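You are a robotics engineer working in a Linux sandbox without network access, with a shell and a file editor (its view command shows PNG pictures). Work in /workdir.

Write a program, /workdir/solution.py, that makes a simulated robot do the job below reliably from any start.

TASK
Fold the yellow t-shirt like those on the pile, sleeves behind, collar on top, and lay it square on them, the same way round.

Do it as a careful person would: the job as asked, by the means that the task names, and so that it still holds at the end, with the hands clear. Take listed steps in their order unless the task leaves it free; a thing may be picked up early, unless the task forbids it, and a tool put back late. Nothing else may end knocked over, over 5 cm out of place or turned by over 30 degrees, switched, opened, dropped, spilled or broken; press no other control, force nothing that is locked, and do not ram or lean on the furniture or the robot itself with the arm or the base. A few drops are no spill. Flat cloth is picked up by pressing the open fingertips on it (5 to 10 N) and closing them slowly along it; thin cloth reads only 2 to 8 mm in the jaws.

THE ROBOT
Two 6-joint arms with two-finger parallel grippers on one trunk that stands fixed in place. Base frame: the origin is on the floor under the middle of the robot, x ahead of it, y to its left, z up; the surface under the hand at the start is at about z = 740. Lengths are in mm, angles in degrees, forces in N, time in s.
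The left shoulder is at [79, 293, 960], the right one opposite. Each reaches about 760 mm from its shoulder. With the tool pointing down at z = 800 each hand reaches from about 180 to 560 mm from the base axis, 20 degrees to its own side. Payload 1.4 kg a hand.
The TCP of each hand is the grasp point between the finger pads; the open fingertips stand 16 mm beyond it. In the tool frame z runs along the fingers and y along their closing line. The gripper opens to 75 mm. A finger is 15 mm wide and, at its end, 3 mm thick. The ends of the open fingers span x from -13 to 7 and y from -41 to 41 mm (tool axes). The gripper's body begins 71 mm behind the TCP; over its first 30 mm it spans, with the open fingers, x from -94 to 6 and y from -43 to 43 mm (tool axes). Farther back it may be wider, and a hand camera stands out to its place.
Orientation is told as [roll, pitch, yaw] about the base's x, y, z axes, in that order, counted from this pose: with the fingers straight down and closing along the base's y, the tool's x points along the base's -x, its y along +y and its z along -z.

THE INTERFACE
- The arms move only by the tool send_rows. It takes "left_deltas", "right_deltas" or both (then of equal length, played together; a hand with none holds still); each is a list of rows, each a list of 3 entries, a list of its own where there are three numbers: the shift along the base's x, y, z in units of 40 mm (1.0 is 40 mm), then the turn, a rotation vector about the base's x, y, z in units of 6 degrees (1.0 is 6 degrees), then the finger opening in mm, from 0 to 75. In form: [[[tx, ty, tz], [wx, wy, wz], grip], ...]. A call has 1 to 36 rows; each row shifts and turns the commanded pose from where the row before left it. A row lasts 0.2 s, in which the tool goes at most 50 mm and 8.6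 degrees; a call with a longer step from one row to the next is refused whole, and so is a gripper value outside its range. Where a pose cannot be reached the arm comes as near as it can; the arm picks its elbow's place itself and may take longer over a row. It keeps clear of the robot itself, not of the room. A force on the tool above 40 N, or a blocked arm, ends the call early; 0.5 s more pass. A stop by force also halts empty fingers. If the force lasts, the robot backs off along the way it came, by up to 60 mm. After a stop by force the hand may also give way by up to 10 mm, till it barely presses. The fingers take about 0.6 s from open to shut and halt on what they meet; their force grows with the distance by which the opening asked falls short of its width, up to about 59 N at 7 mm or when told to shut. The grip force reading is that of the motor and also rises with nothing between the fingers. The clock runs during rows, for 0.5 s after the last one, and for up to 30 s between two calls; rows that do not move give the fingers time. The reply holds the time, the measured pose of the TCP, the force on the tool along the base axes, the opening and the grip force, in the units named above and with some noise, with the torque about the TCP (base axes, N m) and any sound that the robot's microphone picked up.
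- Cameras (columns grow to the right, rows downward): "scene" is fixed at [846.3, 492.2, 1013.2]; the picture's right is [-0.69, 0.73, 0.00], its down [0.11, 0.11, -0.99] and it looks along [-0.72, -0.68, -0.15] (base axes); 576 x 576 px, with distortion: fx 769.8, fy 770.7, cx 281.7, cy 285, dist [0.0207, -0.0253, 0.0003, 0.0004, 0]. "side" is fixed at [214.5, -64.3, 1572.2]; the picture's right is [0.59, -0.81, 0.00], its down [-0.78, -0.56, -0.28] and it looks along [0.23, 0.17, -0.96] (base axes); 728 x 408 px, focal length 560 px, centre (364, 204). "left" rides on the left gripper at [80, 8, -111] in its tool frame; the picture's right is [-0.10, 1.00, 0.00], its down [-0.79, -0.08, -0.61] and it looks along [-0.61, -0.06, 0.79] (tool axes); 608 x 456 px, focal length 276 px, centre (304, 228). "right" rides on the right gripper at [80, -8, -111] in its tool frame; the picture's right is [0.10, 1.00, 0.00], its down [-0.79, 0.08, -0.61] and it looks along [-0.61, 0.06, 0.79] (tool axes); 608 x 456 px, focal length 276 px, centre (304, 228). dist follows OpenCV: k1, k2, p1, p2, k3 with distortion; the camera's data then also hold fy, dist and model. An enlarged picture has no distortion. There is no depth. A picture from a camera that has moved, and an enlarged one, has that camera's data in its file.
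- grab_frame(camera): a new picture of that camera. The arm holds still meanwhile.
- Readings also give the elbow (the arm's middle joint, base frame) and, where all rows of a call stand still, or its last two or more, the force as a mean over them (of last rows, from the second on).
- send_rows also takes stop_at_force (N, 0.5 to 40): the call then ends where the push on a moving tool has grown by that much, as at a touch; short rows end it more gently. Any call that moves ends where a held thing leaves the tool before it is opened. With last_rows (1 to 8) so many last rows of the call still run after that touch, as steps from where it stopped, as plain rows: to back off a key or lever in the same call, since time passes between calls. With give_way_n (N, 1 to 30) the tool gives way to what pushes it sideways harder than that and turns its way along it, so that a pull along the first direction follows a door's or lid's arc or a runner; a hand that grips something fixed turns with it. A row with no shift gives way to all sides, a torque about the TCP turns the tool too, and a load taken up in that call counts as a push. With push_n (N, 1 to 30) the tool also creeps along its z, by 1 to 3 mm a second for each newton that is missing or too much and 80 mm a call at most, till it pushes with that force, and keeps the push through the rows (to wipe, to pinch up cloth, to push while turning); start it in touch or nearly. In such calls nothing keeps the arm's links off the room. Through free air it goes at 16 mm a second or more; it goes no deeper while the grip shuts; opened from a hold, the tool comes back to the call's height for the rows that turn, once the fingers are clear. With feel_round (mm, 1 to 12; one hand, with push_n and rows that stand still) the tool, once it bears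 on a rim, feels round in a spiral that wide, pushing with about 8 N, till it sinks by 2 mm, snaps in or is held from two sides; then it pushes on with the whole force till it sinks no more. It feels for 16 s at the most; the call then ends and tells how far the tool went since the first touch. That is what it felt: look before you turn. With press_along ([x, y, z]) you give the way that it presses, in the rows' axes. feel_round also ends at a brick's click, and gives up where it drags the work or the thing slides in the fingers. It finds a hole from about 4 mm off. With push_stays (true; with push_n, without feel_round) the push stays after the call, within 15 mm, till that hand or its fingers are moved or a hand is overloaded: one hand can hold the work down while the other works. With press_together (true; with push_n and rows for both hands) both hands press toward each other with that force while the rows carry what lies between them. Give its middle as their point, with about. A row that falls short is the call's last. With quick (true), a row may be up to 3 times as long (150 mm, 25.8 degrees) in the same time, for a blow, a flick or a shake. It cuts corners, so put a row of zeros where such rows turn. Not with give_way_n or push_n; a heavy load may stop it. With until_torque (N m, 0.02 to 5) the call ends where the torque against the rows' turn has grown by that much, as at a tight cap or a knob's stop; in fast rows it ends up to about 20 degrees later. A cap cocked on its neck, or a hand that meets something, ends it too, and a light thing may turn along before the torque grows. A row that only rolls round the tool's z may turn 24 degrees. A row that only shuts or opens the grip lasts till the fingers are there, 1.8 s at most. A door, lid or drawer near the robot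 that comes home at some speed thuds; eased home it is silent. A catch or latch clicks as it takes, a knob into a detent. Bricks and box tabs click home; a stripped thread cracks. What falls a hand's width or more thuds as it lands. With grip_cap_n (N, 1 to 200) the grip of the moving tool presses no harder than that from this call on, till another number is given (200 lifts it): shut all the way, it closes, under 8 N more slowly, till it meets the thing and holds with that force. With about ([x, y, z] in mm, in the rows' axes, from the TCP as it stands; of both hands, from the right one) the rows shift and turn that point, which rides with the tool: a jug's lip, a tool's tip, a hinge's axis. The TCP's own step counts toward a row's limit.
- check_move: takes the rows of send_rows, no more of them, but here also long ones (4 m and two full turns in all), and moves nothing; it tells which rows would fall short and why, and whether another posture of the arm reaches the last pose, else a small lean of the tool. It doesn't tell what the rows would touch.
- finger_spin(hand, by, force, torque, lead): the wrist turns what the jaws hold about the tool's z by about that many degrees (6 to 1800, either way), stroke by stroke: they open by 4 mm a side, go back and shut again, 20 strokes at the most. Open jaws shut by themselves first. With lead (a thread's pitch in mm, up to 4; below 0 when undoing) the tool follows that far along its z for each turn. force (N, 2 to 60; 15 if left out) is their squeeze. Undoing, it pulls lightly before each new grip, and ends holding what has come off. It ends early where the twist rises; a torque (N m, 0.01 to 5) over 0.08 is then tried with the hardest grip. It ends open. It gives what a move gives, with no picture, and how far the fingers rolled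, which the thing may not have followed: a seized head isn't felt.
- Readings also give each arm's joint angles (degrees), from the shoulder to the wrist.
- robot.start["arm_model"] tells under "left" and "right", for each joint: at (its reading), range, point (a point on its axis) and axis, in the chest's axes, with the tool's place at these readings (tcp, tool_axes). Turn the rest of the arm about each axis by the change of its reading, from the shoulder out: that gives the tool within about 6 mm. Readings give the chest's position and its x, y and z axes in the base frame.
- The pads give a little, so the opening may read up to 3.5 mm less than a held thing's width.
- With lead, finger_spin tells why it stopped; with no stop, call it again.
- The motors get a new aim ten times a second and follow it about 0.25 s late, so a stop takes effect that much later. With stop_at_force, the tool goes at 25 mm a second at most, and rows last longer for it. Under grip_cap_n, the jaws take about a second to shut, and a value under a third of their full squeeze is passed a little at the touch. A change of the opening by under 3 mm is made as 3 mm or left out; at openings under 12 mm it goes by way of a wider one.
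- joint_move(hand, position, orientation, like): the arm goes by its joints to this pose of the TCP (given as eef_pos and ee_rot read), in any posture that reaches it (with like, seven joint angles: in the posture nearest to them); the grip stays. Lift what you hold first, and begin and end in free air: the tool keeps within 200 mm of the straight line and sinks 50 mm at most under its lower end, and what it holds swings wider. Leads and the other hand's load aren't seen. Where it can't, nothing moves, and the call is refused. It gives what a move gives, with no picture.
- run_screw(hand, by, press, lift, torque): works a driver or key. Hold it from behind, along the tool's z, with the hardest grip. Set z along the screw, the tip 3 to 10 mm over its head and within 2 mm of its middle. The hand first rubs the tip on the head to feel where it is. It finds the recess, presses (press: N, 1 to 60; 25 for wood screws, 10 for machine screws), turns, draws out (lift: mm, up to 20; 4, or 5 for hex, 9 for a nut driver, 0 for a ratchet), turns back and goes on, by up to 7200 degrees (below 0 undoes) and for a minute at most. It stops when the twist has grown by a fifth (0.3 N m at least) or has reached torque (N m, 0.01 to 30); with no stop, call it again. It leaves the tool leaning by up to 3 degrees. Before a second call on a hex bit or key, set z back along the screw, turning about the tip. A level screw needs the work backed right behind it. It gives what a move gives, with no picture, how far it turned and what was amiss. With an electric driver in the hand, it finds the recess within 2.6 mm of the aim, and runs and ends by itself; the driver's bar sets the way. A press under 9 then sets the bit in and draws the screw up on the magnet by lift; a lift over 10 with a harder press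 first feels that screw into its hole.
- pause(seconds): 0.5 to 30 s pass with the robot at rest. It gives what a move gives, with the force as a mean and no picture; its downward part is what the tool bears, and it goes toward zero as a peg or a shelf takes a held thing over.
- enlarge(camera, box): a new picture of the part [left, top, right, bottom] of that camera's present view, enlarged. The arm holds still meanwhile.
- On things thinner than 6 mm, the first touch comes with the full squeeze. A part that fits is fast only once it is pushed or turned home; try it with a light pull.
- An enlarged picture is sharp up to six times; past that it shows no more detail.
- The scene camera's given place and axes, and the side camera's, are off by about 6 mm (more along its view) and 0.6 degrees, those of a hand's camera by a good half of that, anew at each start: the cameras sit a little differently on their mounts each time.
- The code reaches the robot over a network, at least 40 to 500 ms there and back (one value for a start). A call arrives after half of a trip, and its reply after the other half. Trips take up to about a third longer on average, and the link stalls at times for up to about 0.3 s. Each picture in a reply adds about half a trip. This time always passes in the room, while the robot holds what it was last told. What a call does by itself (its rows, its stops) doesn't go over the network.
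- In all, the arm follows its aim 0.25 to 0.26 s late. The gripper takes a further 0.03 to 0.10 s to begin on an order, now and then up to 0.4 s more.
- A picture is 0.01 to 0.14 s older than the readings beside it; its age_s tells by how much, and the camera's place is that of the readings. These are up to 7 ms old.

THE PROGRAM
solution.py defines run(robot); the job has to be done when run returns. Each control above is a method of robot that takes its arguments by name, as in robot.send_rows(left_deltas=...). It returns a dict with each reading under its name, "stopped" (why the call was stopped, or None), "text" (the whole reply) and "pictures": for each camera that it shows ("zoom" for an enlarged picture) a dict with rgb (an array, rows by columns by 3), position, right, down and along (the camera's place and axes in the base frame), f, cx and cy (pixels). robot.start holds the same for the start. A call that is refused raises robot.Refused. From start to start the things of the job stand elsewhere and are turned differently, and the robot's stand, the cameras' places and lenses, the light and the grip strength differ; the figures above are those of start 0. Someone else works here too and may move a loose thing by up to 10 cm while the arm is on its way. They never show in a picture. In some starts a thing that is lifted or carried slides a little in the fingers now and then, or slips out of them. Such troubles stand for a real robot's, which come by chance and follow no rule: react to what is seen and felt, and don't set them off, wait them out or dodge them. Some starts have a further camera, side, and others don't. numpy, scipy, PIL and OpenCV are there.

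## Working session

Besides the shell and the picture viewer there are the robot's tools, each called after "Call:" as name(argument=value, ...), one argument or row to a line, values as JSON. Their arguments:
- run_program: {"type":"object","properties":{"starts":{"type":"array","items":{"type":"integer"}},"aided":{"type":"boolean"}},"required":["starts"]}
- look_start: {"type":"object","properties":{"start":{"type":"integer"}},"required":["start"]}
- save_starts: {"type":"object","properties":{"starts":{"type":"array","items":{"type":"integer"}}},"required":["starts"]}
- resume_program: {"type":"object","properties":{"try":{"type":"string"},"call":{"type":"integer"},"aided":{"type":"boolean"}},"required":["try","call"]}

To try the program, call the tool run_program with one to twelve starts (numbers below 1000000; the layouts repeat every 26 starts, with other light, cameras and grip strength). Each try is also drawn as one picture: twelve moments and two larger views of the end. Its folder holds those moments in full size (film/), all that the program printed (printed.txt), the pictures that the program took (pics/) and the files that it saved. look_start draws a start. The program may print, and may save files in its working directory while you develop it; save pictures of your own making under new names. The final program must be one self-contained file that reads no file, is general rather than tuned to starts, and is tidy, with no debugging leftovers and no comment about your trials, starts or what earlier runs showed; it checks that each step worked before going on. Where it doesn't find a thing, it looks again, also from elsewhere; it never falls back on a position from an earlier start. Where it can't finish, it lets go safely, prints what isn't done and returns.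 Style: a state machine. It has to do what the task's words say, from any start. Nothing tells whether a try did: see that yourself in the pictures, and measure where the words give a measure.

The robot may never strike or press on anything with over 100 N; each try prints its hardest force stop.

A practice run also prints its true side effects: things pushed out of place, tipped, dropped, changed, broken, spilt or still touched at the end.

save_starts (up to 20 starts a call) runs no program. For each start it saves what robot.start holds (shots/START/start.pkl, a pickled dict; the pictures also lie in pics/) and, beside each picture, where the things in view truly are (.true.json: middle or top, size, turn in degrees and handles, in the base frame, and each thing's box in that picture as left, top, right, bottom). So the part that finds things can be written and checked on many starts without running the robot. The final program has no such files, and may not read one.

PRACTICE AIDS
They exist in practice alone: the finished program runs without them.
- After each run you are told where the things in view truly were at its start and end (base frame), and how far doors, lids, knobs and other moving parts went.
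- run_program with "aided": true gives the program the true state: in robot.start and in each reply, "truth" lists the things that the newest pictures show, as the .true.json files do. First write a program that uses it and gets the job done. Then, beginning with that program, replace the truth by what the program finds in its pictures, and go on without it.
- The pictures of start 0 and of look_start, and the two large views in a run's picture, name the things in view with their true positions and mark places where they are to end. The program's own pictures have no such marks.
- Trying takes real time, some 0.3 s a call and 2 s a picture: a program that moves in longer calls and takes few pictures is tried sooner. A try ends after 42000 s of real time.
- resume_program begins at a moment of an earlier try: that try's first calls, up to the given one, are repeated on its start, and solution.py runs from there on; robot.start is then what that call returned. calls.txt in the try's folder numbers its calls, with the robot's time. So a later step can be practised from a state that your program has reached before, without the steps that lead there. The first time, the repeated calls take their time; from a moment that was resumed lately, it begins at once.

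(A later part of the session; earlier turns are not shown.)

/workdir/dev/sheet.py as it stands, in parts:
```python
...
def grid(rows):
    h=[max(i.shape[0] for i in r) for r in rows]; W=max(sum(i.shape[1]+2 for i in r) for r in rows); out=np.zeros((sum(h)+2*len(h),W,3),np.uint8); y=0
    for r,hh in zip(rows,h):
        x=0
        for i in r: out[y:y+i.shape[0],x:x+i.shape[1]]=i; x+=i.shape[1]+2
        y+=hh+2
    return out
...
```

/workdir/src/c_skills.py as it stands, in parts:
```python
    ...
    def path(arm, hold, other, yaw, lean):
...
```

View /workdir/dev/v.jpg

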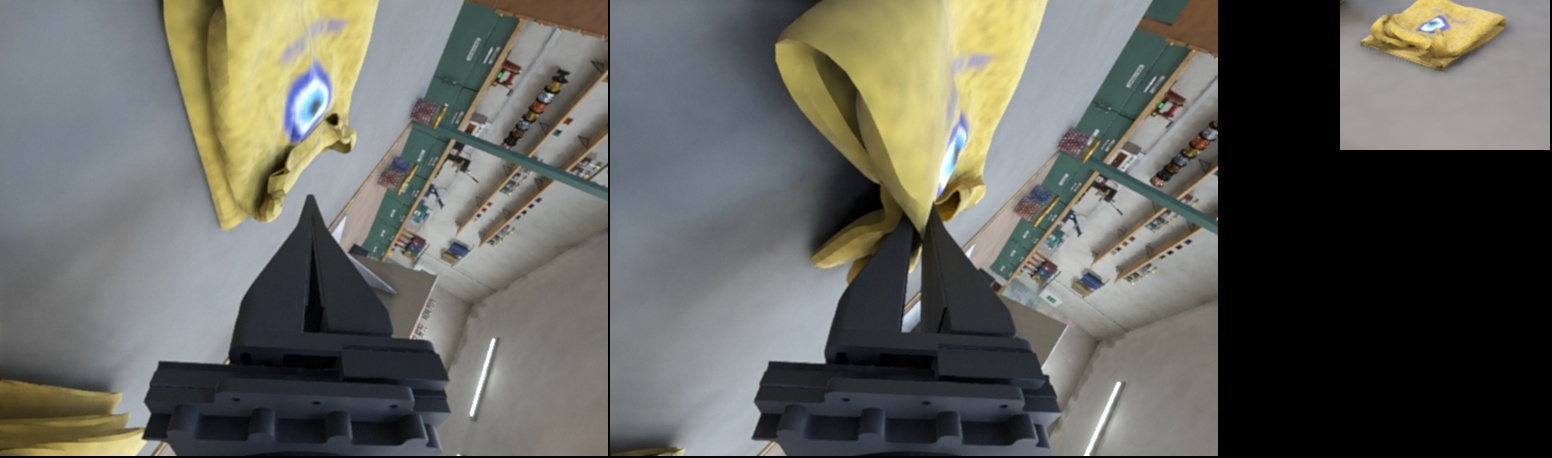

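```bash
cd /workdir && python3 - <<'E'
import sys; sys.path.insert(0,'/workdir/dev')
from sheet import *
d='/workdir/runs/045_start2888/pics/'
ims=[]
for n in (287,180,298):
    im=cv2.imread(d+'%d_right.png'%n); g=im.astype(float).max(2)
    xs=[]
    for r in range(290,312,3):
        row=g[r,185:240]; m=(row[:5].mean()+row[-5:].mean())/2; k=np.argmax(row<m); xs.append(185+k-1+(row[k-1]-m)/(row[k-1]-row[k]))
    print(n,np.round(xs,1))
    ims.append(cv2.resize(np.clip(255*(im[130:330,190:400]/255.)**.7,0,255).astype(np.uint8),None,fx=2.6,fy=2.6,interpolation=cv2.INTER_CUBIC))
cv2.imwrite('/workdir/dev/v.jpg',grid([ims]))
E
```

```text
287 [ 184.4  184.4  184.5  184.6  183.7  185.1  238.0  237.3]
180 [ 233.3  193.2  233.8  232.7  231.6  230.7  192.6  205.8]
298 [ 234.6  232.7  231.1  229.3  227.9  227.0  226.1  225.2]
```

View /workdir/dev/v.jpg

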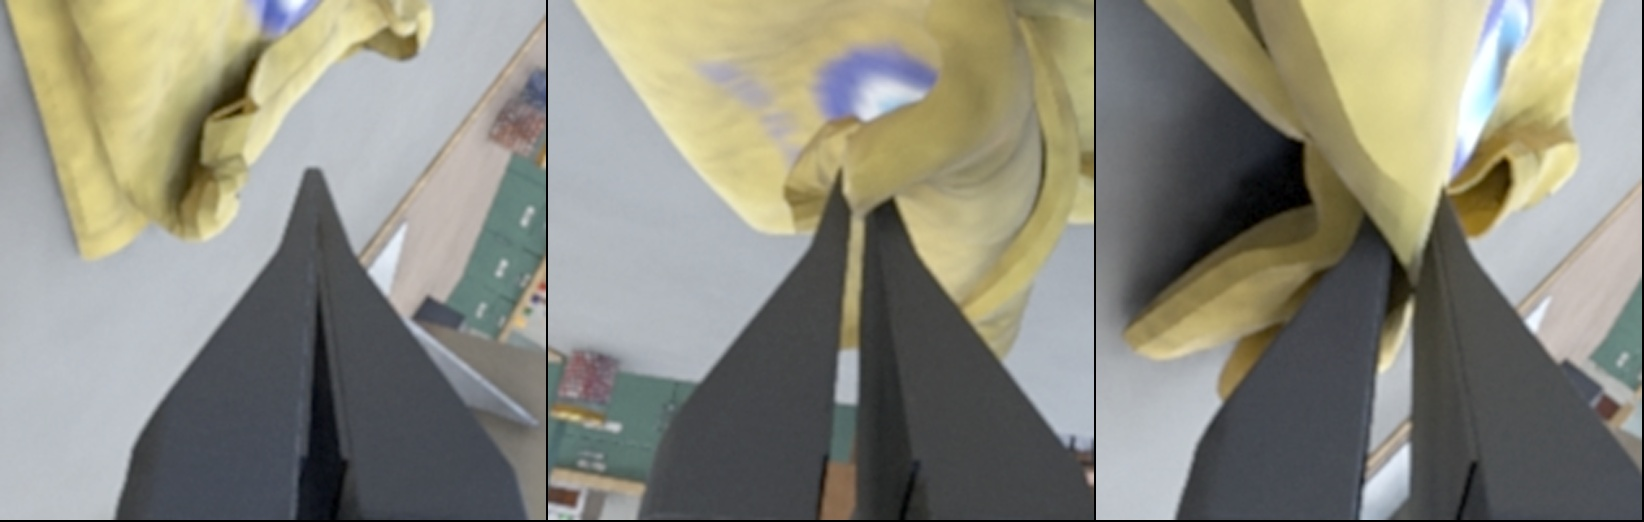

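```bash
cd /workdir && ls && ls runs dev src && wc -l src/* solution.py && cat src/a_motion.py
```

```text
__pycache__
dev
pics
runs
shots
solution.py
src
start0
dev:
__pycache__
build.sh
camfit.py
clean.py
collar_stats.py
conf.py
crop.py
dbg.py
dry.py
dry_old.py
e1.py
e10.py
e11.py
e2.py
e3.py
e4.py
e5.py
e6.py
e7.py
e8.py
e9.py
ed.py
ends.py
ends2.py
fin.py
fric.py
gf.pkl
globfit.py
hm.py
hook.py
kin.py
last.sh
lens.py
lib.py
m_right.jpg
m_scene.jpg
m_side.jpg
mont.py
obs.py
pic.py
piles.pkl
relief.py
shear.py
sheet.py
show.py
snaps.py
src_043
src_old
src_old2
src_old3
src_old4
src_old5
src_old6
src_old7
src_old8
stiff.py
sum.sh
survey.py
t10.py
t11.py
t12.py
t13.py
t14.py
t15.py
t16.py
t17.py
t18.py
t19.py
t20.py
t21.py
t22.py
t3.py
t4.py
t5.py
t6.py
t7.py
t8.py
t9.py
t_cal.py
t_mask.py
t_pile.py
t_pile2.py
t_reach.py
t_stereo.py
tpl.py
tplfit.py
v.jpg
v0.py
v1.py
v2.jpg
v2.py
v3.py
v4.py
v5.py
v6.py
v7.py
v8.py
v9.py
widths.py
x1.py
x2.py
x3.py
x4.py
x_parts.py
x_resume.py
x_slide.py

runs:
040_start2758
040_start2761
040_start2762
040_start2765
040_start2767
040_start2772
040_start2773
040_start2774
040_start2775
040_start2777
040_start2778
040_start2781
041_start2782
041_start2784
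041_start2786
041_start2787
041_start2790
041_start2794
041_start2797
041_start2799
041_start2801
041_start2806
041_start2807
041_start2820
043_start2836
043_start2837
043_start2839
043_start2841
043_start2843
043_start2845
043_start2847
043_start2849
043_start2851
043_start2853
043_start2855
043_start2857
044_start2860
044_start2861
044_start2864
044_start2866
044_start2868
044_start2870
044_start2872
044_start2874
044_start2876
044_start2878
044_start2880
044_start2882
045_start2887
045_start2888
045_start2889
045_start2892
045_start2895
045_start2898
045_start2900
045_start2902
045_start2905
045_start2907
045_start2910
045_start2911

src:
a_motion.py
b_vision.py
c_skills.py
d_job.py
   402 src/a_motion.py
   362 src/b_vision.py
   436 src/c_skills.py
   280 src/d_job.py
  1480 solution.py
  2960 total
"""Fold a t-shirt that lies face down and lay it square on the pile beside it."""
from collections import Counter

import cv2
import numpy as np
from scipy.spatial.transform import Rotation

TABLE = 740.0                                   # height of the work surface
UP = np.array([0.0, 0.0, 1.0])
TOOL_DOWN = np.diag([-1.0, 1.0, -1.0])
TIP = np.array([-3.0, 0.0, 16.0])               # between the fingertips, tool axes
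JOINTS = [0, 1, 3, 4, 5, 6]                     # the readings that are real joints
STICTION = np.array([0.35, 1.1, 1.0, 1.1, 0.4, 0.7])     # degrees a joint trails its aim
SOFTNESS = np.array([0.72, 0.72, 0.72, 5.7, 5.7, 5.7])   # degrees per N m
CAMERA = np.array([83.0, 0.0, -127.0])          # a hand's camera from the fingertips, tool axes


class Trouble(Exception):
    """A step could not be carried out as planned."""


# ---------------------------------------------------------------- geometry

def turn(axis, degrees):
    """Rotation matrix about a unit axis."""
    x, y, z = axis
    c, s = np.cos(np.radians(degrees)), np.sin(np.radians(degrees))
    k = 1 - c
    return np.array([[c + x * x * k, x * y * k - z * s, x * z * k + y * s],
                     [y * x * k + z * s, c + y * y * k, y * z * k - x * s],
                     [z * x * k - y * s, z * y * k + x * s, c + z * z * k]])


def rotvec(matrix):
    return Rotation.from_matrix(matrix).as_rotvec(degrees=True)


def from_rotvec(vector):
    angle = np.linalg.norm(vector)
    return turn(vector / angle, angle) if angle > 1e-9 else np.eye(3)


def attitude(roll=0.0, pitch=0.0, yaw=0.0):
    """Tool axes for the robot's own roll, pitch and yaw."""
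    return turn(UP, yaw) @ turn((0, 1, 0), pitch) @ turn((1, 0, 0), roll) @ TOOL_DOWN


def heading(degrees):
    return np.array([np.cos(np.radians(degrees)), np.sin(np.radians(degrees)), 0.0])


def bearing(vector):
    return float(np.degrees(np.arctan2(vector[1], vector[0])))


def wrap(degrees):
    return (degrees + 180.0) % 360.0 - 180.0


def ease(count):
    """Fractions of a motion that starts and ends softly, without the leading zero."""
    t = np.arange(1, count + 1) / count
    return 0.4 * t + 0.6 * (3 - 2 * t) * t * t


class Frame:
    """A place on the table: u runs along the heading, v to its left."""

    def __init__(self, x, y, angle):
        self.origin = np.array([x, y, 0.0])
        self.angle = float(angle)
        self.u, self.v = heading(angle), heading(angle + 90)

    def point(self, u, v, z=TABLE):
        return self.origin + np.multiply.outer(u, self.u) + np.multiply.outer(v, self.v) + z * UP

    def local(self, points):
        offset = np.asarray(points)[..., :2] - self.origin[:2]
        return np.stack([offset @ self.u[:2], offset @ self.v[:2]], -1)


class Pose:
    """Fingertip place, tool axes, finger opening and downward press of one hand."""

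    def __init__(self, tip, axes, grip, press=0.0):
        self.tip, self.axes, self.grip, self.press = np.array(tip, float), axes, grip, press

    def but(self, shift=0.0, **changes):
        fields = dict(tip=self.tip + shift, axes=self.axes, grip=self.grip, press=self.press)
        return Pose(**{**fields, **changes})

    def toward(self, other, t):
        axes = from_rotvec(t * rotvec(other.axes @ self.axes.T)) @ self.axes
        return Pose(self.tip + t * (other.tip - self.tip), axes,
                    self.grip + t * (other.grip - self.grip),
                    self.press + t * (other.press - self.press))


# ---------------------------------------------------------------- the arms

class Arm:
    """Kinematics, calibration and command state of one arm."""

    def __init__(self, name, start):
        model, chest = start["arm_model"][name], np.array(start["chest position"])
        self.name, self.side = name, 1 if name == "left" else -1
        self.zero = np.array(model["at"])[JOINTS]
        self.limits = np.array(model["range"])[JOINTS]
        self.points = np.array(model["point"])[JOINTS] + chest
        axes = np.array(model["axis"])[JOINTS]
        self.axes = axes / np.linalg.norm(axes, axis=1)[:, None]
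        self.tcp = np.array(model["tcp"]) + chest
        self.tool = Rotation.from_matrix(np.array(model["tool_axes"]).T).as_matrix()
        self.errors = np.zeros(15)      # joint zeros, camera turn and shift, base shift
        self.tones = 0.1, 0.5           # how yellow the bare table and the cloth are to its camera
        self.read(start)
        self.aim = self.q.copy()        # the joint angles that the robot is commanded to
        self.trim = np.zeros(6)
        self.goal = self.pose()

    def read(self, reply):
        self.q = np.array(reply[self.name + "_joint angles"])[JOINTS]
        self.gap = reply[self.name + "_finger_gap"]

    def holds(self):
        """Whether there is cloth between the jaws."""
        return self.goal.grip == 0 and 0.6 < self.gap < 25

    def chain(self, q):
        """TCP, tool axes, and every joint's point and axis at these joint angles."""
        rot, shift, points, axes = np.eye(3), np.zeros(3), [], []
        for point, axis, angle in zip(self.points, self.axes, q - self.zero):
            points.append(rot @ point + shift)
            axes.append(rot @ axis)
            step = turn(axis, angle)
            shift = shift + rot @ (point - step @ point)
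            rot = rot @ step
        return rot @ self.tcp + shift, rot @ self.tool, np.array(points), np.array(axes)

    def true_chain(self, q, errors=None):
        errors = self.errors if errors is None else errors
        tcp, tool, points, axes = self.chain(q + errors[:6])
        return tcp + errors[12:], tool, points + errors[12:], axes

    def pose(self, q=None):
        tcp, tool, _, _ = self.true_chain(self.q if q is None else q)
        return Pose(tcp + tool @ TIP, tool, self.gap)

    def solve(self, pose, seed=None, margin=3.5):
        """Joint readings that put the hand at the pose, or None."""
        q = np.array(self.q if seed is None else seed)
        target = pose.tip - pose.axes @ TIP
        low, high = self.limits[:, 0] + margin, self.limits[:, 1] - margin
        low[2] = 20 + margin                    # the elbow is never stretched straight
        for _ in range(40):
            tcp, tool, points, axes = self.true_chain(q)
            miss = np.r_[target - tcp, 200 * np.radians(rotvec(pose.axes @ tool.T))]
            if np.linalg.norm(miss) < 0.3:
                return q
            jacobian = np.c_[np.cross(axes, tcp - points), 200 * axes].T
            step = np.degrees(jacobian.T @ np.linalg.solve(jacobian @ jacobian.T + 100 * np.eye(6), miss))
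            moved = np.clip(q + step * min(1.0, 25 / np.abs(step).max()), low, high)
            if np.abs(moved - q).max() < 0.01:
                break
            q = moved
        return None

    def leans(self, tips, yaws, least=0.0):
        """For a path of tips, tool axes that lean about the closing line no more than reach demands."""
        pitches, q = [least], self.zero
        for tip, yaw in zip(tips, np.broadcast_to(yaws, len(tips))):
            tip = tip + 15 * heading(bearing(tip - self.points[0]))       # reach to spare
            for pitch in np.arange(max(least, pitches[-1] - 4), 62, 2):
                found = self.solve(Pose(tip, attitude(0, -pitch, yaw), 0), q, margin=5)
                if found is not None:
                    break
            else:
                raise Trouble(f"the {self.name} hand does not reach {np.round(tip)}")
            q = found
            pitches.append(pitch)
        steps = np.abs(np.subtract.outer(np.arange(len(tips)), np.arange(len(tips))))
        pitches = (np.array(pitches[1:]) - 3.0 * steps).max(1)
        return [attitude(0, -pitch, yaw) for pitch, yaw in zip(pitches, np.broadcast_to(yaws, len(tips)))]

    def within_reach(self, path, seed=None):
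        """The path with the tool tipped away from the shoulder, or toward it, as far as reach demands."""
        def tipped(pose, degrees):
            return pose.but(axes=turn(heading(bearing(pose.tip - self.points[0]) + 90), -degrees) @ pose.axes)
        needs, q = [], self.q if seed is None else seed
        for pose in path:
            last = needs[-1] if needs else 0
            for degrees in sorted(range(-40, 70, 2), key=lambda d: abs(d - np.sign(last) * max(abs(last) - 4, 0))):
                found = self.solve(tipped(pose, degrees), q, margin=5)
                if found is not None:
                    break
            else:
                raise Trouble(f"the {self.name} hand does not reach {np.round(pose.tip)}")
            q = found
            needs.append(degrees)
        slope = 2.5 * np.abs(np.subtract.outer(np.arange(len(path)), np.arange(len(path))))
        needs = np.maximum(needs - slope, 0).max(1) + np.minimum(needs + slope, 0).min(1)
        return [tipped(pose, degrees) for pose, degrees in zip(path, needs)]

    def aims(self, poses):
        """Joint commands for the poses, with a lead for friction and for the press."""
        q, commands = self.q, []
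        drag = np.clip((self.aim - self.q) / STICTION, -1, 1)
        for pose in poses:
            ahead = self.solve(pose, q, margin=1)
            if ahead is None:
                raise Trouble(f"the {self.name} hand does not reach {np.round(pose.tip)}")
            drag = np.clip(drag + (ahead - q) / 0.25, -1, 1)
            q = ahead
            _, _, points, axes = self.true_chain(q)
            torque = np.cross(axes, pose.tip - points) @ (-pose.press * UP) / 1000
            command = q + STICTION * drag + SOFTNESS * torque + self.trim
            commands.append(np.clip(command, self.limits[:, 0] + 1.5, self.limits[:, 1] - 1.5))
        return commands

    def rows(self, commands, grips):
        """Rows for send_rows, and for each the share that it uses of the longest step allowed."""
        tcp, tool, _, _ = self.chain(self.aim)
        rows, shares = [], []
        for command, grip in zip(commands, grips):
            next_tcp, next_tool, _, _ = self.chain(command)
            shift, spin = next_tcp - tcp, rotvec(next_tool @ tool.T)
            rows.append([(shift / 40).tolist(), (spin / 6).tolist(), float(np.clip(grip, 0, 75))])
            shares.append(max(np.linalg.norm(shift) / 48, np.linalg.norm(spin) / 8.3))
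            tcp, tool = next_tcp, next_tool
        return rows, shares


class Rig:
    """Moves both arms along poses given in true coordinates."""

    def __init__(self, robot):
        self.robot = robot
        self.left, self.right = Arm("left", robot.start), Arm("right", robot.start)
        self.arms = (self.left, self.right)
        self.doubted = None             # where the shirt was last thought to have moved from

    def other(self, arm):
        return self.right if arm is self.left else self.left

    def take(self, reply):
        for arm in self.arms:
            arm.read(reply)

    def plan(self, paths):
        """Rows for paths played together; a step that is too long is split."""
        count = max(len(path) for path in paths.values())
        paths = {arm: path + [path[-1]] * (count - len(path)) for arm, path in paths.items()}
        aims = {arm: arm.aims(path) for arm, path in paths.items()}
        shares = [arm.rows(aims[arm], [0] * count)[1] for arm in paths]
        parts = np.ceil(np.max(shares, 0) * 1.02 + 1e-6).astype(int)
        plans = {}
        for arm, path in paths.items():
            commands, grips = [], []
            for before, after, pose, n in zip([arm.aim] + aims[arm], aims[arm], path, parts):
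                commands += [before + (after - before) * k / n for k in range(1, n + 1)]
                grips += [pose.grip] * n
            plans[arm] = commands, arm.rows(commands, grips)[0]
        return plans

    def follow(self, paths):
        """Play one list of poses per arm. Raises Trouble where the robot stops or falls short."""
        plans = self.plan(paths)
        count = len(next(iter(plans.values()))[0])
        for first in range(0, count, 36):
            last = min(first + 36, count)
            deltas = {arm.name + "_deltas": rows[first:last] for arm, (_, rows) in plans.items()}
            reply = self.robot.send_rows(**deltas)
            self.take(reply)
            short = [f"{key}: {reply[key]}" for key in reply if "out of reach" in key]
            if reply["stopped"] or short:
                for arm in paths:
                    arm.aim, arm.trim = arm.q.copy(), np.zeros(6)
                    arm.goal = arm.pose().but(grip=paths[arm][0].grip)
                raise Trouble(str(reply["stopped"] or short[0]))
            for arm, (commands, _) in plans.items():
                arm.aim = commands[last - 1]
        for arm, path in paths.items():
            arm.goal = path[-1]

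    def carry(self, paths):
        """Follow paths on which the tools may tip as reach demands."""
        self.follow({arm: arm.within_reach(path) for arm, path in paths.items()})

    def hindrance(self, paths):
        """What keeps the arms from following the paths; nothing if they stay clear of the robot and of each other."""
        stride = -(-max(len(path) for path in paths.values()) // 35)
        thinned = {arm: path[stride - 1::stride] + path[-1:] for arm, path in paths.items()}
        try:
            deltas = {arm.name + "_deltas": arm.rows(arm.aims(path), [pose.grip for pose in path])[0]
                      for arm, path in thinned.items()}
        except Trouble as trouble:
            return str(trouble)
        verdict = self.robot.check_move(**deltas)["text"]
        return "" if "every row is in reach" in verdict else verdict

    def allows(self, paths):
        return not self.hindrance(paths)

    @staticmethod
    def line(legs, speed=30.0, spin=6.0):
        """Straight paths of equal length, for {arm: (from, to)}; speeds are per row."""
        count = 1
        for start, end in legs.values():
            count = max(count, np.linalg.norm(end.tip - start.tip) / speed,
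                        np.linalg.norm(rotvec(end.axes @ start.axes.T)) / spin)
        return {arm: [start.toward(end, t).but(grip=end.grip) for t in ease(int(np.ceil(count)))]
                for arm, (start, end) in legs.items()}

    def route(self, *stations, speed=30.0, spin=6.0):
        """Paths through stations, each a dict of poses by arm."""
        at = {arm: arm.goal for station in stations for arm in station}
        paths = {arm: [] for arm in at}
        for station in stations:
            legs = {arm: (at[arm], station.get(arm, at[arm])) for arm in at}
            for arm, part in self.line(legs, speed, spin).items():
                paths[arm] += part
            at.update(station)
        return paths

    def go(self, *stations, speed=30.0, spin=6.0):
        self.follow(self.route(*stations, speed=speed, spin=spin))

    def sweep(self, station):
        """Paths to a station through free air, straight in the joints."""
        legs, count = {}, 1
        for arm, pose in station.items():
            start, end = arm.solve(arm.goal, margin=0), arm.solve(pose, arm.zero)
            if end is None:
                raise Trouble(f"the {arm.name} hand does not reach {np.round(pose.tip)}")
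            legs[arm] = arm.q if start is None else start, end
            count = max(count, np.linalg.norm(pose.tip - arm.goal.tip) / 36,
                        np.linalg.norm(rotvec(pose.axes @ arm.goal.axes.T)) / 6.3)
        paths = {}
        for arm, (start, end) in legs.items():
            floor = min(arm.goal.tip[2], station[arm].tip[2])
            poses = [arm.pose(start + t * (end - start)) for t in ease(int(count) + 1)]
            paths[arm] = [pose.but(max(floor - pose.tip[2], 0) * UP, grip=station[arm].grip) for pose in poses]
        return paths

    def tries(self, station):
        """Move to the station if there is a clear way; tells whether there was."""
        for way in (self.sweep, self.route):
            paths = way(station)
            if self.allows(paths):
                self.follow(paths)
                return True
        return False

    def travel(self, station):
        """Bring empty hands to a station: together, or one by one with the other out of the way."""
        station = {arm: arm.within_reach([pose], arm.zero)[0] for arm, pose in station.items()}
        if self.tries(station):
            return
        waiting = [arm for arm in self.arms if not arm.holds()]
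        for lift in (0, 0, 40):
            for arm in waiting if lift else ():
                self.tries({arm: arm.within_reach([arm.goal.but(lift * UP)])[0]})
            waiting = [arm for arm in waiting if not self.tries({arm: self.rest(arm)})]
        for arm, pose in station.items():
            if not self.tries({arm: pose}):
                raise Trouble(f"the {arm.name} hand finds no clear way to {np.round(pose.tip)}")

    @staticmethod
    def rest(arm):
        return Pose((340, arm.side * 250, 945), attitude(), 0)

    def withdraw(self):
        """From any state: open the jaws, lift the hands and bring the arms to rest by their joints."""
        for arm in self.arms:
            lift = np.clip(TABLE + 150 - arm.pose().tip[2], 0, 120)
            rows = [[[0, 0, share * lift / 40], [0, 0, 0], 30] for share in (0, 0.1, 0.2, 0.2, 0.25, 0.25)]
            self.take(self.robot.send_rows(**{arm.name + "_deltas": rows}))
        for arm in self.arms:
            pose = self.rest(arm)
            q = arm.solve(pose, arm.zero)
            tcp, tool, _, _ = arm.chain(q)
            angles = Rotation.from_matrix(tool @ TOOL_DOWN.T).as_euler("xyz", degrees=True)
            try:
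                self.take(self.robot.joint_move(hand=arm.name, position=tcp.tolist(), orientation=angles.tolist(),
                                                like=np.insert(q, 2, 0).tolist()))
            except self.robot.Refused:
                q, pose = arm.q.copy(), arm.pose()
            arm.aim, arm.goal = q, pose.but(grip=30)

    def settle(self, arms):
        """Take out what friction has left between the hands and their goals."""
        for attempt in range(2):
            off = [arm for arm in arms if np.linalg.norm(arm.pose().tip - arm.goal.tip) > 2]
            if not off:
                break
            for arm in off:
                wanted = arm.solve(arm.goal, margin=0)
                if attempt and wanted is not None:
                    arm.trim = np.clip(0.8 * (wanted - arm.q), -1.5, 1.5)
            self.follow({arm: [arm.goal] * 2 for arm in off})
        for arm in arms:
            arm.trim = np.zeros(6)
```

```bash
cd /workdir && cat src/b_vision.py
```

```text
# ---------------------------------------------------------------- seeing

CLOTH, PACKAGE = TABLE + 3, TABLE + 12          # heights of the flat shirt's outline and of the folded one's
# Half of a t-shirt's outline as (along from the hem, across from the middle): hem corner,
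# armpit, lower and upper end of the sleeve, shoulder, collar. It is fitted to what is seen.
PATTERN = np.array([(0, 166.5), (262, 167), (246.5, 204.5), (341, 264), (405.5, 152), (441, 62)])
# The top edge from the middle outward, as (across, along from the collar's tips).
COLLAR_LINE = np.array([(0, -12), (25, -10), (38, -5), (51, 0), (62, -7), (152, -43)])
HAND_MASK = np.array([(304, 178), (326, 188), (345, 235), (404, 290), (412, 322), (492, 332), (500, 456),
                      (108, 456), (116, 332), (196, 322), (204, 290), (263, 235), (282, 188)])
ERROR_SPREAD = np.array([1.5, 1.5, 1.5, 3, 3, 3] + [0.4] * 3 + [3] * 3 + [6] * 3)


def yellowness(rgb):
    image = cv2.GaussianBlur(rgb, (0, 0), 0.8).astype(np.float32)
    return (np.minimum(image[..., 0], 1.25 * image[..., 1]) - image[..., 2]) / (image.max(2) + 25)


def sample(image, pixels, outside=0.0):
    pixels = np.asarray(pixels, np.float32) - 0.5
    return cv2.remap(image, pixels[..., 0], pixels[..., 1], cv2.INTER_LINEAR, borderValue=outside)


class View:
    """A picture from a hand's camera, with its place corrected by the arm's calibration."""

    def __init__(self, rig, arm, picture):
        self.arm, self.q, self.rgb = arm, arm.q.copy(), picture["rgb"]
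        self.focal, self.centre = picture["f"], np.array([picture["cx"], picture["cy"]])
        tcp, tool, _, _ = arm.chain(self.q)
        self.mount_place = tool.T @ (np.array(picture["position"]) - tcp)
        self.mount_axes = tool.T @ np.array([picture["right"], picture["down"], picture["along"]]).T
        self.yellow = yellowness(self.rgb)
        self.locate()
        self.clear = self.unhidden(rig.other(arm))

    def placed(self, errors):
        tcp, tool, _, _ = self.arm.true_chain(self.q, errors)
        return tcp + tool @ (self.mount_place + errors[9:12]), tool @ from_rotvec(errors[6:9]) @ self.mount_axes

    def locate(self):
        self.place, self.axes = self.placed(self.arm.errors)

    def project(self, points, placed=None):
        place, axes = placed or (self.place, self.axes)
        local = (points - place) @ axes
        return self.centre + self.focal * local[..., :2] / np.maximum(local[..., 2:], 1.0)

    def rays(self, pixels):
        flat = (np.asarray(pixels, float) - self.centre) / self.focal
        return np.concatenate([flat, np.ones_like(flat[..., :1])], -1) @ self.axes.T

    def cloth(self, pixels):
        """How much a grid of pixels looks like cloth: 0 is the bare table and 1 the shirt."""
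        bare, cloth = self.arm.tones
        return (sample(self.yellow, pixels) - bare) / (cloth - bare)

    def sees(self, points):
        return (sample(self.clear, self.project(points)) > 0.99) & ((points - self.place) @ self.axes[:, 2] > 30)

    def shows(self, points):
        """For a grid of points: where the picture shows cloth, and where it shows something else."""
        seen, cloth = self.sees(points), self.cloth(self.project(points)) > 0.5
        return seen & cloth, seen & ~cloth

    def unhidden(self, other):
        """1 where neither the camera's own shut hand nor the other arm is in the way."""
        clear = np.ones(self.yellow.shape, np.uint8)
        cv2.fillPoly(clear, [HAND_MASK], 0)
        tcp, tool, joints, _ = other.true_chain(other.q)
        body = tcp + tool @ (-44, 0, -85)
        limbs = [(tcp + tool @ TIP, body, 14, 66), (body, joints[4], 66, 50), (joints[4], joints[3], 50, 50),
                 (body, tcp + tool @ (85, 0, -111), 22, 28), (joints[3], joints[2], 48, 52)]
        rays = self.rays(np.stack(np.meshgrid(np.arange(2, clear.shape[1], 4), np.arange(2, clear.shape[0], 4)), -1))
        rays /= np.linalg.norm(rays, axis=-1, keepdims=True)
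        free = np.ones(rays.shape[:2], bool)
        for start, end, first, last in limbs:
            for t in np.linspace(0, 1, 9):
                offset = start + t * (end - start) - self.place
                free &= offset @ offset - np.maximum(rays @ offset, 0) ** 2 > (first + t * (last - first)) ** 2
        return clear * cv2.resize(free.astype(np.float32), clear.shape[::-1], interpolation=cv2.INTER_NEAREST)

    def edges(self, points, normals, reach):
        """Where the cloth ends near the points, along their outward normals.

        Gives the indices of the points with a clear edge, the edges' pixels and their normals."""
        pixels = self.project(points)
        along = self.project(points + np.cross(UP, normals)) - pixels
        along /= np.linalg.norm(along, axis=1)[:, None] + 1e-9
        across = np.c_[-along[:, 1], along[:, 0]]
        scale = ((self.project(points + normals) - pixels) * across).sum(1)
        across *= np.sign(scale)[:, None]
        width = np.clip(np.abs(scale) * reach, 2, 60)
        steps = np.arange(-int(width.max()) - 3, int(width.max()) + 3.1, 0.5)
        lines = pixels[:, None] + across[:, None] * steps[None, :, None]
        cloth, clear = self.cloth(lines), sample(self.clear, lines)
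        drop = (cloth[:, :-12] - cloth[:, 12:]) * (np.minimum(clear[:, :-12], clear[:, 12:]) > 0.99)
        drop *= np.abs(steps[6:-6]) <= width[:, None]
        best = drop.argmax(1)
        found = np.flatnonzero((drop.max(1) > 0.5) & ((points - self.place) @ self.axes[:, 2] > 30))
        offsets = []
        for i in found:
            ramp = cloth[i, best[i]:best[i] + 13]
            middle = (ramp[0] + ramp[-1]) / 2
            k = np.argmax(ramp < middle)
            offsets.append(steps[best[i] + k - 1] + 0.5 * (ramp[k - 1] - middle) / (ramp[k - 1] - ramp[k]))
        return found, pixels[found] + across[found] * np.array(offsets)[:, None], across[found]


def balance(views):
    """Find how yellow the bare table and the cloth are to each camera, from its views of the work area."""
    points = Frame(0, 0, 0).point(*np.meshgrid(np.arange(200, 720, 5), np.arange(-500, 501, 5)), CLOTH)
    for arm in {view.arm for view in views}:
        tones = np.concatenate([sample(view.yellow, view.project(points))[view.sees(points)]
                                for view in views if view.arm is arm])
        split = np.percentile(tones, (5, 95)).mean()
        bare = np.median(tones[tones <= split])
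        arm.tones = bare, max(np.median(tones[tones >= split]), bare + 0.15)


class Plan:
    """The views merged into one picture of a level plane, seen from above."""
    CELL, X0, Y0, SHAPE = 2.5, 80.0, -820.0, (340, 580)

    def __init__(self, views, z=CLOTH):
        rows, columns = np.indices(self.SHAPE)
        self.points = np.stack([self.X0 + rows * self.CELL, self.Y0 + columns * self.CELL, np.full(self.SHAPE, z)], -1)
        total, cloth = np.zeros(self.SHAPE), np.zeros(self.SHAPE)
        for view in views:
            pixels, offset = view.project(self.points), self.points - view.place
            weight = sample(view.clear, pixels) * (offset @ view.axes[:, 2] > 30)
            weight = weight * (offset[..., 2] ** 2 / (offset ** 2).sum(-1)) ** 2
            total += weight
            cloth += weight * np.clip(2.5 * view.cloth(pixels) - 0.75, 0, 1)
        self.seen = total > 0.01
        self.cloth = cloth / np.maximum(total, 1e-6) * self.seen


def outline(pattern):
    """The closed outline of a shirt, in its own (u, v)."""
    return np.r_[pattern, pattern[::-1] * (1, -1)]


def outline_samples(pattern):
    """Points along the shirt's straight edges and their outward normals, in (u, v)."""
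    def edges(corners):
        return list(zip(corners, np.roll(corners, -1, 0)))
    points, normals = [], []
    for (a, b), (nominal_a, nominal_b) in zip(edges(outline(pattern)), edges(outline(PATTERN))):
        length = np.linalg.norm(nominal_b - nominal_a)
        if min(nominal_a[0], nominal_b[0]) < PATTERN[-1, 0]:
            t = np.arange(7, length - 6, 7) / length
            points.append(a + t[:, None] * (b - a))
            normals.append(np.tile((b - a)[::-1] * (-1, 1) / np.linalg.norm(b - a), (len(t), 1)))
    return np.concatenate(points), np.concatenate(normals)


def match_pattern(plan):
    """The frame in which a flat shirt best covers the cloth seen, and how well (1 is exact)."""
    signed = cv2.resize(((2 * plan.cloth - 1) * plan.seen).astype(np.float32), None, fx=0.5, fy=0.5,
                        interpolation=cv2.INTER_AREA)
    cell, half, best = 2 * plan.CELL, 80, (-np.inf, None)
    for angle in range(-180, 180, 4):
        corners = Frame(0, 0, angle).point(*(outline(PATTERN) - (220, 0)).T)
        body = np.zeros((2 * half + 1, 2 * half + 1), np.uint8)
        cv2.fillPoly(body, [np.round(corners[:, 1::-1] / cell + half).astype(np.int32)], 1)
        kernel = 2.0 * body - cv2.dilate(body, np.ones((13, 13), np.uint8))
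        score = cv2.filter2D(signed, -1, kernel.astype(np.float32), borderType=cv2.BORDER_CONSTANT)
        row, column = np.unravel_index(score.argmax(), score.shape)
        if score[row, column] / np.abs(kernel).sum() > best[0]:
            middle = np.array([plan.X0 + row * cell, plan.Y0 + column * cell]) - 220 * heading(angle)[:2]
            best = score[row, column] / np.abs(kernel).sum(), Frame(*middle, angle)
    return best[1], best[0]


def fit_shirt(views, frame, pattern, calibrate):
    """Fit the flat shirt's frame to the views; with calibrate, also its pattern and the arms' errors.

    Gives the frame, the pattern and the share of the outline that was found where it should be."""
    arms = list(dict.fromkeys(view.arm for view in views)) if calibrate else []
    state = np.r_[frame.origin[:2], frame.angle, np.zeros(11 * calibrate), *[arm.errors for arm in arms]]
    spread = np.r_[np.full(11 * calibrate, 1.5), np.tile(ERROR_SPREAD, len(arms))]

    def unpack(state):
        shape = PATTERN + np.r_[0, state[3:14]].reshape(-1, 2) if calibrate else pattern
        errors = {arm: state[14 + 15 * k:29 + 15 * k] for k, arm in enumerate(arms)}
        return Frame(*state[:3]), shape, errors

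    def misses(state, matches):
        frame, shape, errors = unpack(state)
        points = frame.point(*outline_samples(shape)[0].T, CLOTH)
        parts = [((view.project(points[found], view.placed(errors[view.arm]) if calibrate else None) - pixels)
                  * across).sum(1) for view, (found, pixels, across) in zip(views, matches)]
        return np.concatenate(parts)

    for reach in (50, 35, 20, 10, 6) if calibrate else (25, 12, 6):
        frame, shape, _ = unpack(state)
        points, normals = outline_samples(shape)
        matches = [view.edges(frame.point(*points.T, CLOTH), frame.point(*normals.T, 0) - frame.origin, reach)
                   for view in views]
        if sum(len(found) for found, _, _ in matches) < 20:
            return frame, shape, 0.0
        for _ in range(2):
            miss = misses(state, matches)
            jacobian = np.array([(misses(state + 0.01 * unit, matches) - miss) / 0.01 for unit in np.eye(len(state))]).T
            weight = 0.25 / (1 + (miss / (0.25 * reach)) ** 2)
            prior = np.r_[0.01, 0.01, 0.25, spread ** -2.0]
            state = state - np.linalg.solve(jacobian.T @ (jacobian * weight[:, None]) + np.diag(prior),
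                                            jacobian.T @ (weight * miss) + prior * np.r_[0, 0, 0, state[3:]])
        for arm, errors in unpack(state)[2].items():
            arm.errors = errors
        for view in views:
            view.locate()
    frame, shape, _ = unpack(state)
    agreeing = np.concatenate([found for found, _, _ in matches])[np.abs(misses(state, matches)) < 3]
    return frame, shape, len(set(agreeing.tolist())) / len(points)


class Patch:
    """The footprint of a piece of cloth in a frame: what no view shows to be bare."""
    CELL = 2.0

    def __init__(self, views, frame, inside, z=CLOTH, span=((-100, 540), (-320, 320))):
        self.frame = frame
        self.us, self.vs = (np.arange(low, high + 1, self.CELL) for low, high in span)
        self.points = frame.point(*np.meshgrid(self.us, self.vs, indexing="ij"), z)
        cloth, bare = np.any([view.shows(self.points) for view in views], 0)
        solid = cv2.morphologyEx((cloth & ~bare).astype(np.uint8), cv2.MORPH_OPEN, np.ones((3, 3), np.uint8))
        seed = (inside[1] - self.vs[0]) / self.CELL, (inside[0] - self.us[0]) / self.CELL
        contours = [c for c in cv2.findContours(solid, cv2.RETR_EXTERNAL, cv2.CHAIN_APPROX_NONE)[0]
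                    if cv2.contourArea(c) > 1500]
        if not contours:
            raise Trouble("the shirt is not where it should be")
        contour = max(contours, key=lambda c: cv2.pointPolygonTest(c, seed, True))
        self.mask = cv2.drawContours(np.zeros_like(solid), [contour], 0, 1, -1).astype(bool)

    def missing(self, view):
        """The share of the footprint's rim that a later view finds bare. Print and glare amid cloth do not count."""
        depth = self.CELL * cv2.distanceTransform(self.mask.astype(np.uint8), cv2.DIST_L2, 3)
        cloth, other = view.shows(self.points * (1, 1, 0) + CLOTH * UP)
        rim, covered = (depth > 12) & (depth < 26) & (cloth | other), (cloth & self.mask).astype(np.uint8)
        if covered.any():
            cv2.fillConvexPoly(covered, cv2.convexHull(cv2.findNonZero(covered)), 1)
        return (rim & (covered == 0)).sum() / max(rim.sum(), 1)

    def sides(self, first, last):
        """Rows of u, right edge and left edge, for u from first to last."""
        rows = np.flatnonzero((self.us >= first) & (self.us <= last) & self.mask.any(1))
        mask = self.mask[rows]
        return np.c_[self.us[rows], self.vs[mask.argmax(1)] - 1, self.vs[::-1][mask[:, ::-1].argmax(1)] + 1]

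    def ends(self, first, last):
        """Rows of v, near edge and far edge, for v from first to last."""
        columns = np.flatnonzero((self.vs >= first) & (self.vs <= last) & self.mask.any(0))
        mask = self.mask[:, columns]
        return np.c_[self.vs[columns], self.us[mask.argmax(0)] - 1, self.us[::-1][mask[::-1].argmax(0)] + 1]

    def box(self):
        """The middle of the smallest rectangle round the footprint, and the heading of one of its sides."""
        rows, columns = np.nonzero(self.mask)
        middle, _, angle = cv2.minAreaRect(np.float32(np.c_[self.us[rows], self.vs[columns]]))
        return self.frame.point(*middle), self.frame.angle + angle

    def collar(self):
        """The far end taken as a collar: u of its tips, and its likeness.

        The likeness is by how much a collar fits the end better than a straight edge does."""
        def misfit(v, end):
            line = np.polyfit(v, end, 1)
            return np.abs(end - np.polyval(line, v)).mean(), line[1]
        far = np.median(self.ends(-np.inf, np.inf)[:, 2])
        middle = np.median(self.sides(far - 90, far - 40)[:, 1:].mean(1))
        fits = []
        for centre in middle + np.arange(-25, 26):
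            v, _, end = self.ends(centre - 74, centre + 74).T
            if len(v) > 60:
                miss, tips = misfit(v - centre, end - np.interp(np.abs(v - centre), *COLLAR_LINE.T))
                fits.append((miss, tips, misfit(v - centre, end)[0] - miss))
        return min(fits)[1:] if fits else (far, -np.inf)


class Folded:
    """A shirt folded to an oblong. Its frame is at the middle of the near end and heads for the far one."""

    def __init__(self, views, middle, angle, z, half_length=200):
        span = (-half_length, half_length), (-220, 220)
        for _ in range(2):
            patch = Patch(views, Frame(*middle[:2], angle), (0, 0), z, span)
            near, far = np.median(patch.ends(-np.inf, np.inf)[:, 1:], 0)
            if far - near < 110:
                raise Trouble("the shirt does not look folded")
            u, right, left = patch.sides(near + 20, far - 35).T
            slope, offset = np.polyfit(u, (right + left) / 2, 1)
            v, end, _ = patch.ends(offset + slope * near - 60, offset + slope * near + 60).T
            share = 150.0 ** 2 / (150.0 ** 2 + (far - near) ** 2)       # a short oblong also goes by its end
            middle = patch.frame.point((near + far) / 2, offset + slope * (near + far) / 2)
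            angle += np.degrees(np.arctan((1 - share) * slope - share * np.polyfit(v, end, 1)[0]))
        self.frame = Frame(*(middle + (np.median(end) - (near + far) / 2) * heading(angle))[:2], wrap(angle))
        self.patch = Patch(views, self.frame, (100, 0), z, ((-60, 2 * half_length), span[1]))
        self.length, self.likeness = self.patch.collar()
        self.width = float(np.median(left - right))

    def middle(self):
        return self.frame.point(self.length / 2, 0)


def lower_length(views, frame):
    """From the hem to the fold, while a strip is being laid over itself. Each hand sees its own side."""
    us, lengths = np.arange(-50.0, 320.0), []
    for view in views:
        cloth, _ = view.shows(frame.point(*np.meshgrid(us, view.arm.side * np.arange(10, 71, 4)), PACKAGE))
        cloth = cv2.morphologyEx(cloth.astype(np.uint8), cv2.MORPH_OPEN, np.ones((1, 9), np.uint8))
        lengths.append(np.median(us[::-1][cloth[:, ::-1].argmax(1)]) - np.median(us[cloth.argmax(1)]))
    return np.mean(lengths)


def sight_print(view, near):
    """The direction in which a view shows the round blue print of a shirt's front near a point, or None."""
    def grown(cells):
        return cv2.dilate(disc, np.ones((2 * cells + 1,) * 2, np.uint8))
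    steps = np.arange(-150, 151, 1.5)
    points = Frame(*near[:2], 0).point(*np.meshgrid(steps, steps, indexing="ij"), near[2])
    seen, cloth = view.sees(points), view.cloth(view.project(points))
    blue = seen & (cloth < -0.4)
    for contour in cv2.findContours(blue.astype(np.uint8), cv2.RETR_LIST, cv2.CHAIN_APPROX_NONE)[0]:
        disc = cv2.drawContours(np.zeros(blue.shape, np.uint8), [cv2.convexHull(contour)], 0, 1, -1)
        if not 800 < disc.sum() < 4000:
            continue
        if seen[grown(4) > disc].mean() > 0.97 and (cloth[grown(9) > grown(5)] > 0.5).mean() > 0.7:
            ray = points[disc > 0].mean(0) - view.place
            return ray / np.linalg.norm(ray)
    return None


def find_print(views, near):
    """Where the print near a point is; None unless two views show all of it."""
    sights = [(view.place, sight_print(view, near)) for view in views]
    sights = [(place, np.eye(3) - np.outer(ray, ray)) for place, ray in sights if ray is not None]
    if len(sights) < 2:
        return None
    return np.linalg.solve(sum(across for _, across in sights), sum(across @ place for place, across in sights))


def find_pile(views):
    """About where the pile is, from the cloth round its print; None if no view shows it."""
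    plan = Plan(views, TABLE + 55)
    radius = np.hypot(*(np.indices((61, 61)) - 30)) * plan.CELL
    ring, disc = (np.float32(part) / part.sum() for part in ((radius > 42) & (radius < 72), radius < 26))
    score = np.minimum(cv2.filter2D(np.float32(plan.cloth), -1, ring),
                       cv2.filter2D(np.float32(plan.seen * (1 - plan.cloth)), -1, disc))
    return plan.points[np.unravel_index(score.argmax(), score.shape)] if score.max() > 0.78 else None


def measure_folded(views, near, z, expected=None):
    """The folded shirt near a point. Its collar tells its heading; one that is expected is favoured."""
    def merit(folded):
        surprise = 0 if expected is None else abs(wrap(folded.frame.angle - expected))
        return folded.likeness + (folded.length - folded.width - surprise) / 30
    middle, angle = Patch(views, Frame(*near[:2], 0), (0, 0), z, ((-200, 200),) * 2).box()
    return max((Folded(views, middle, angle + quarter, z) for quarter in (0, 90, 180, 270)), key=merit)
```

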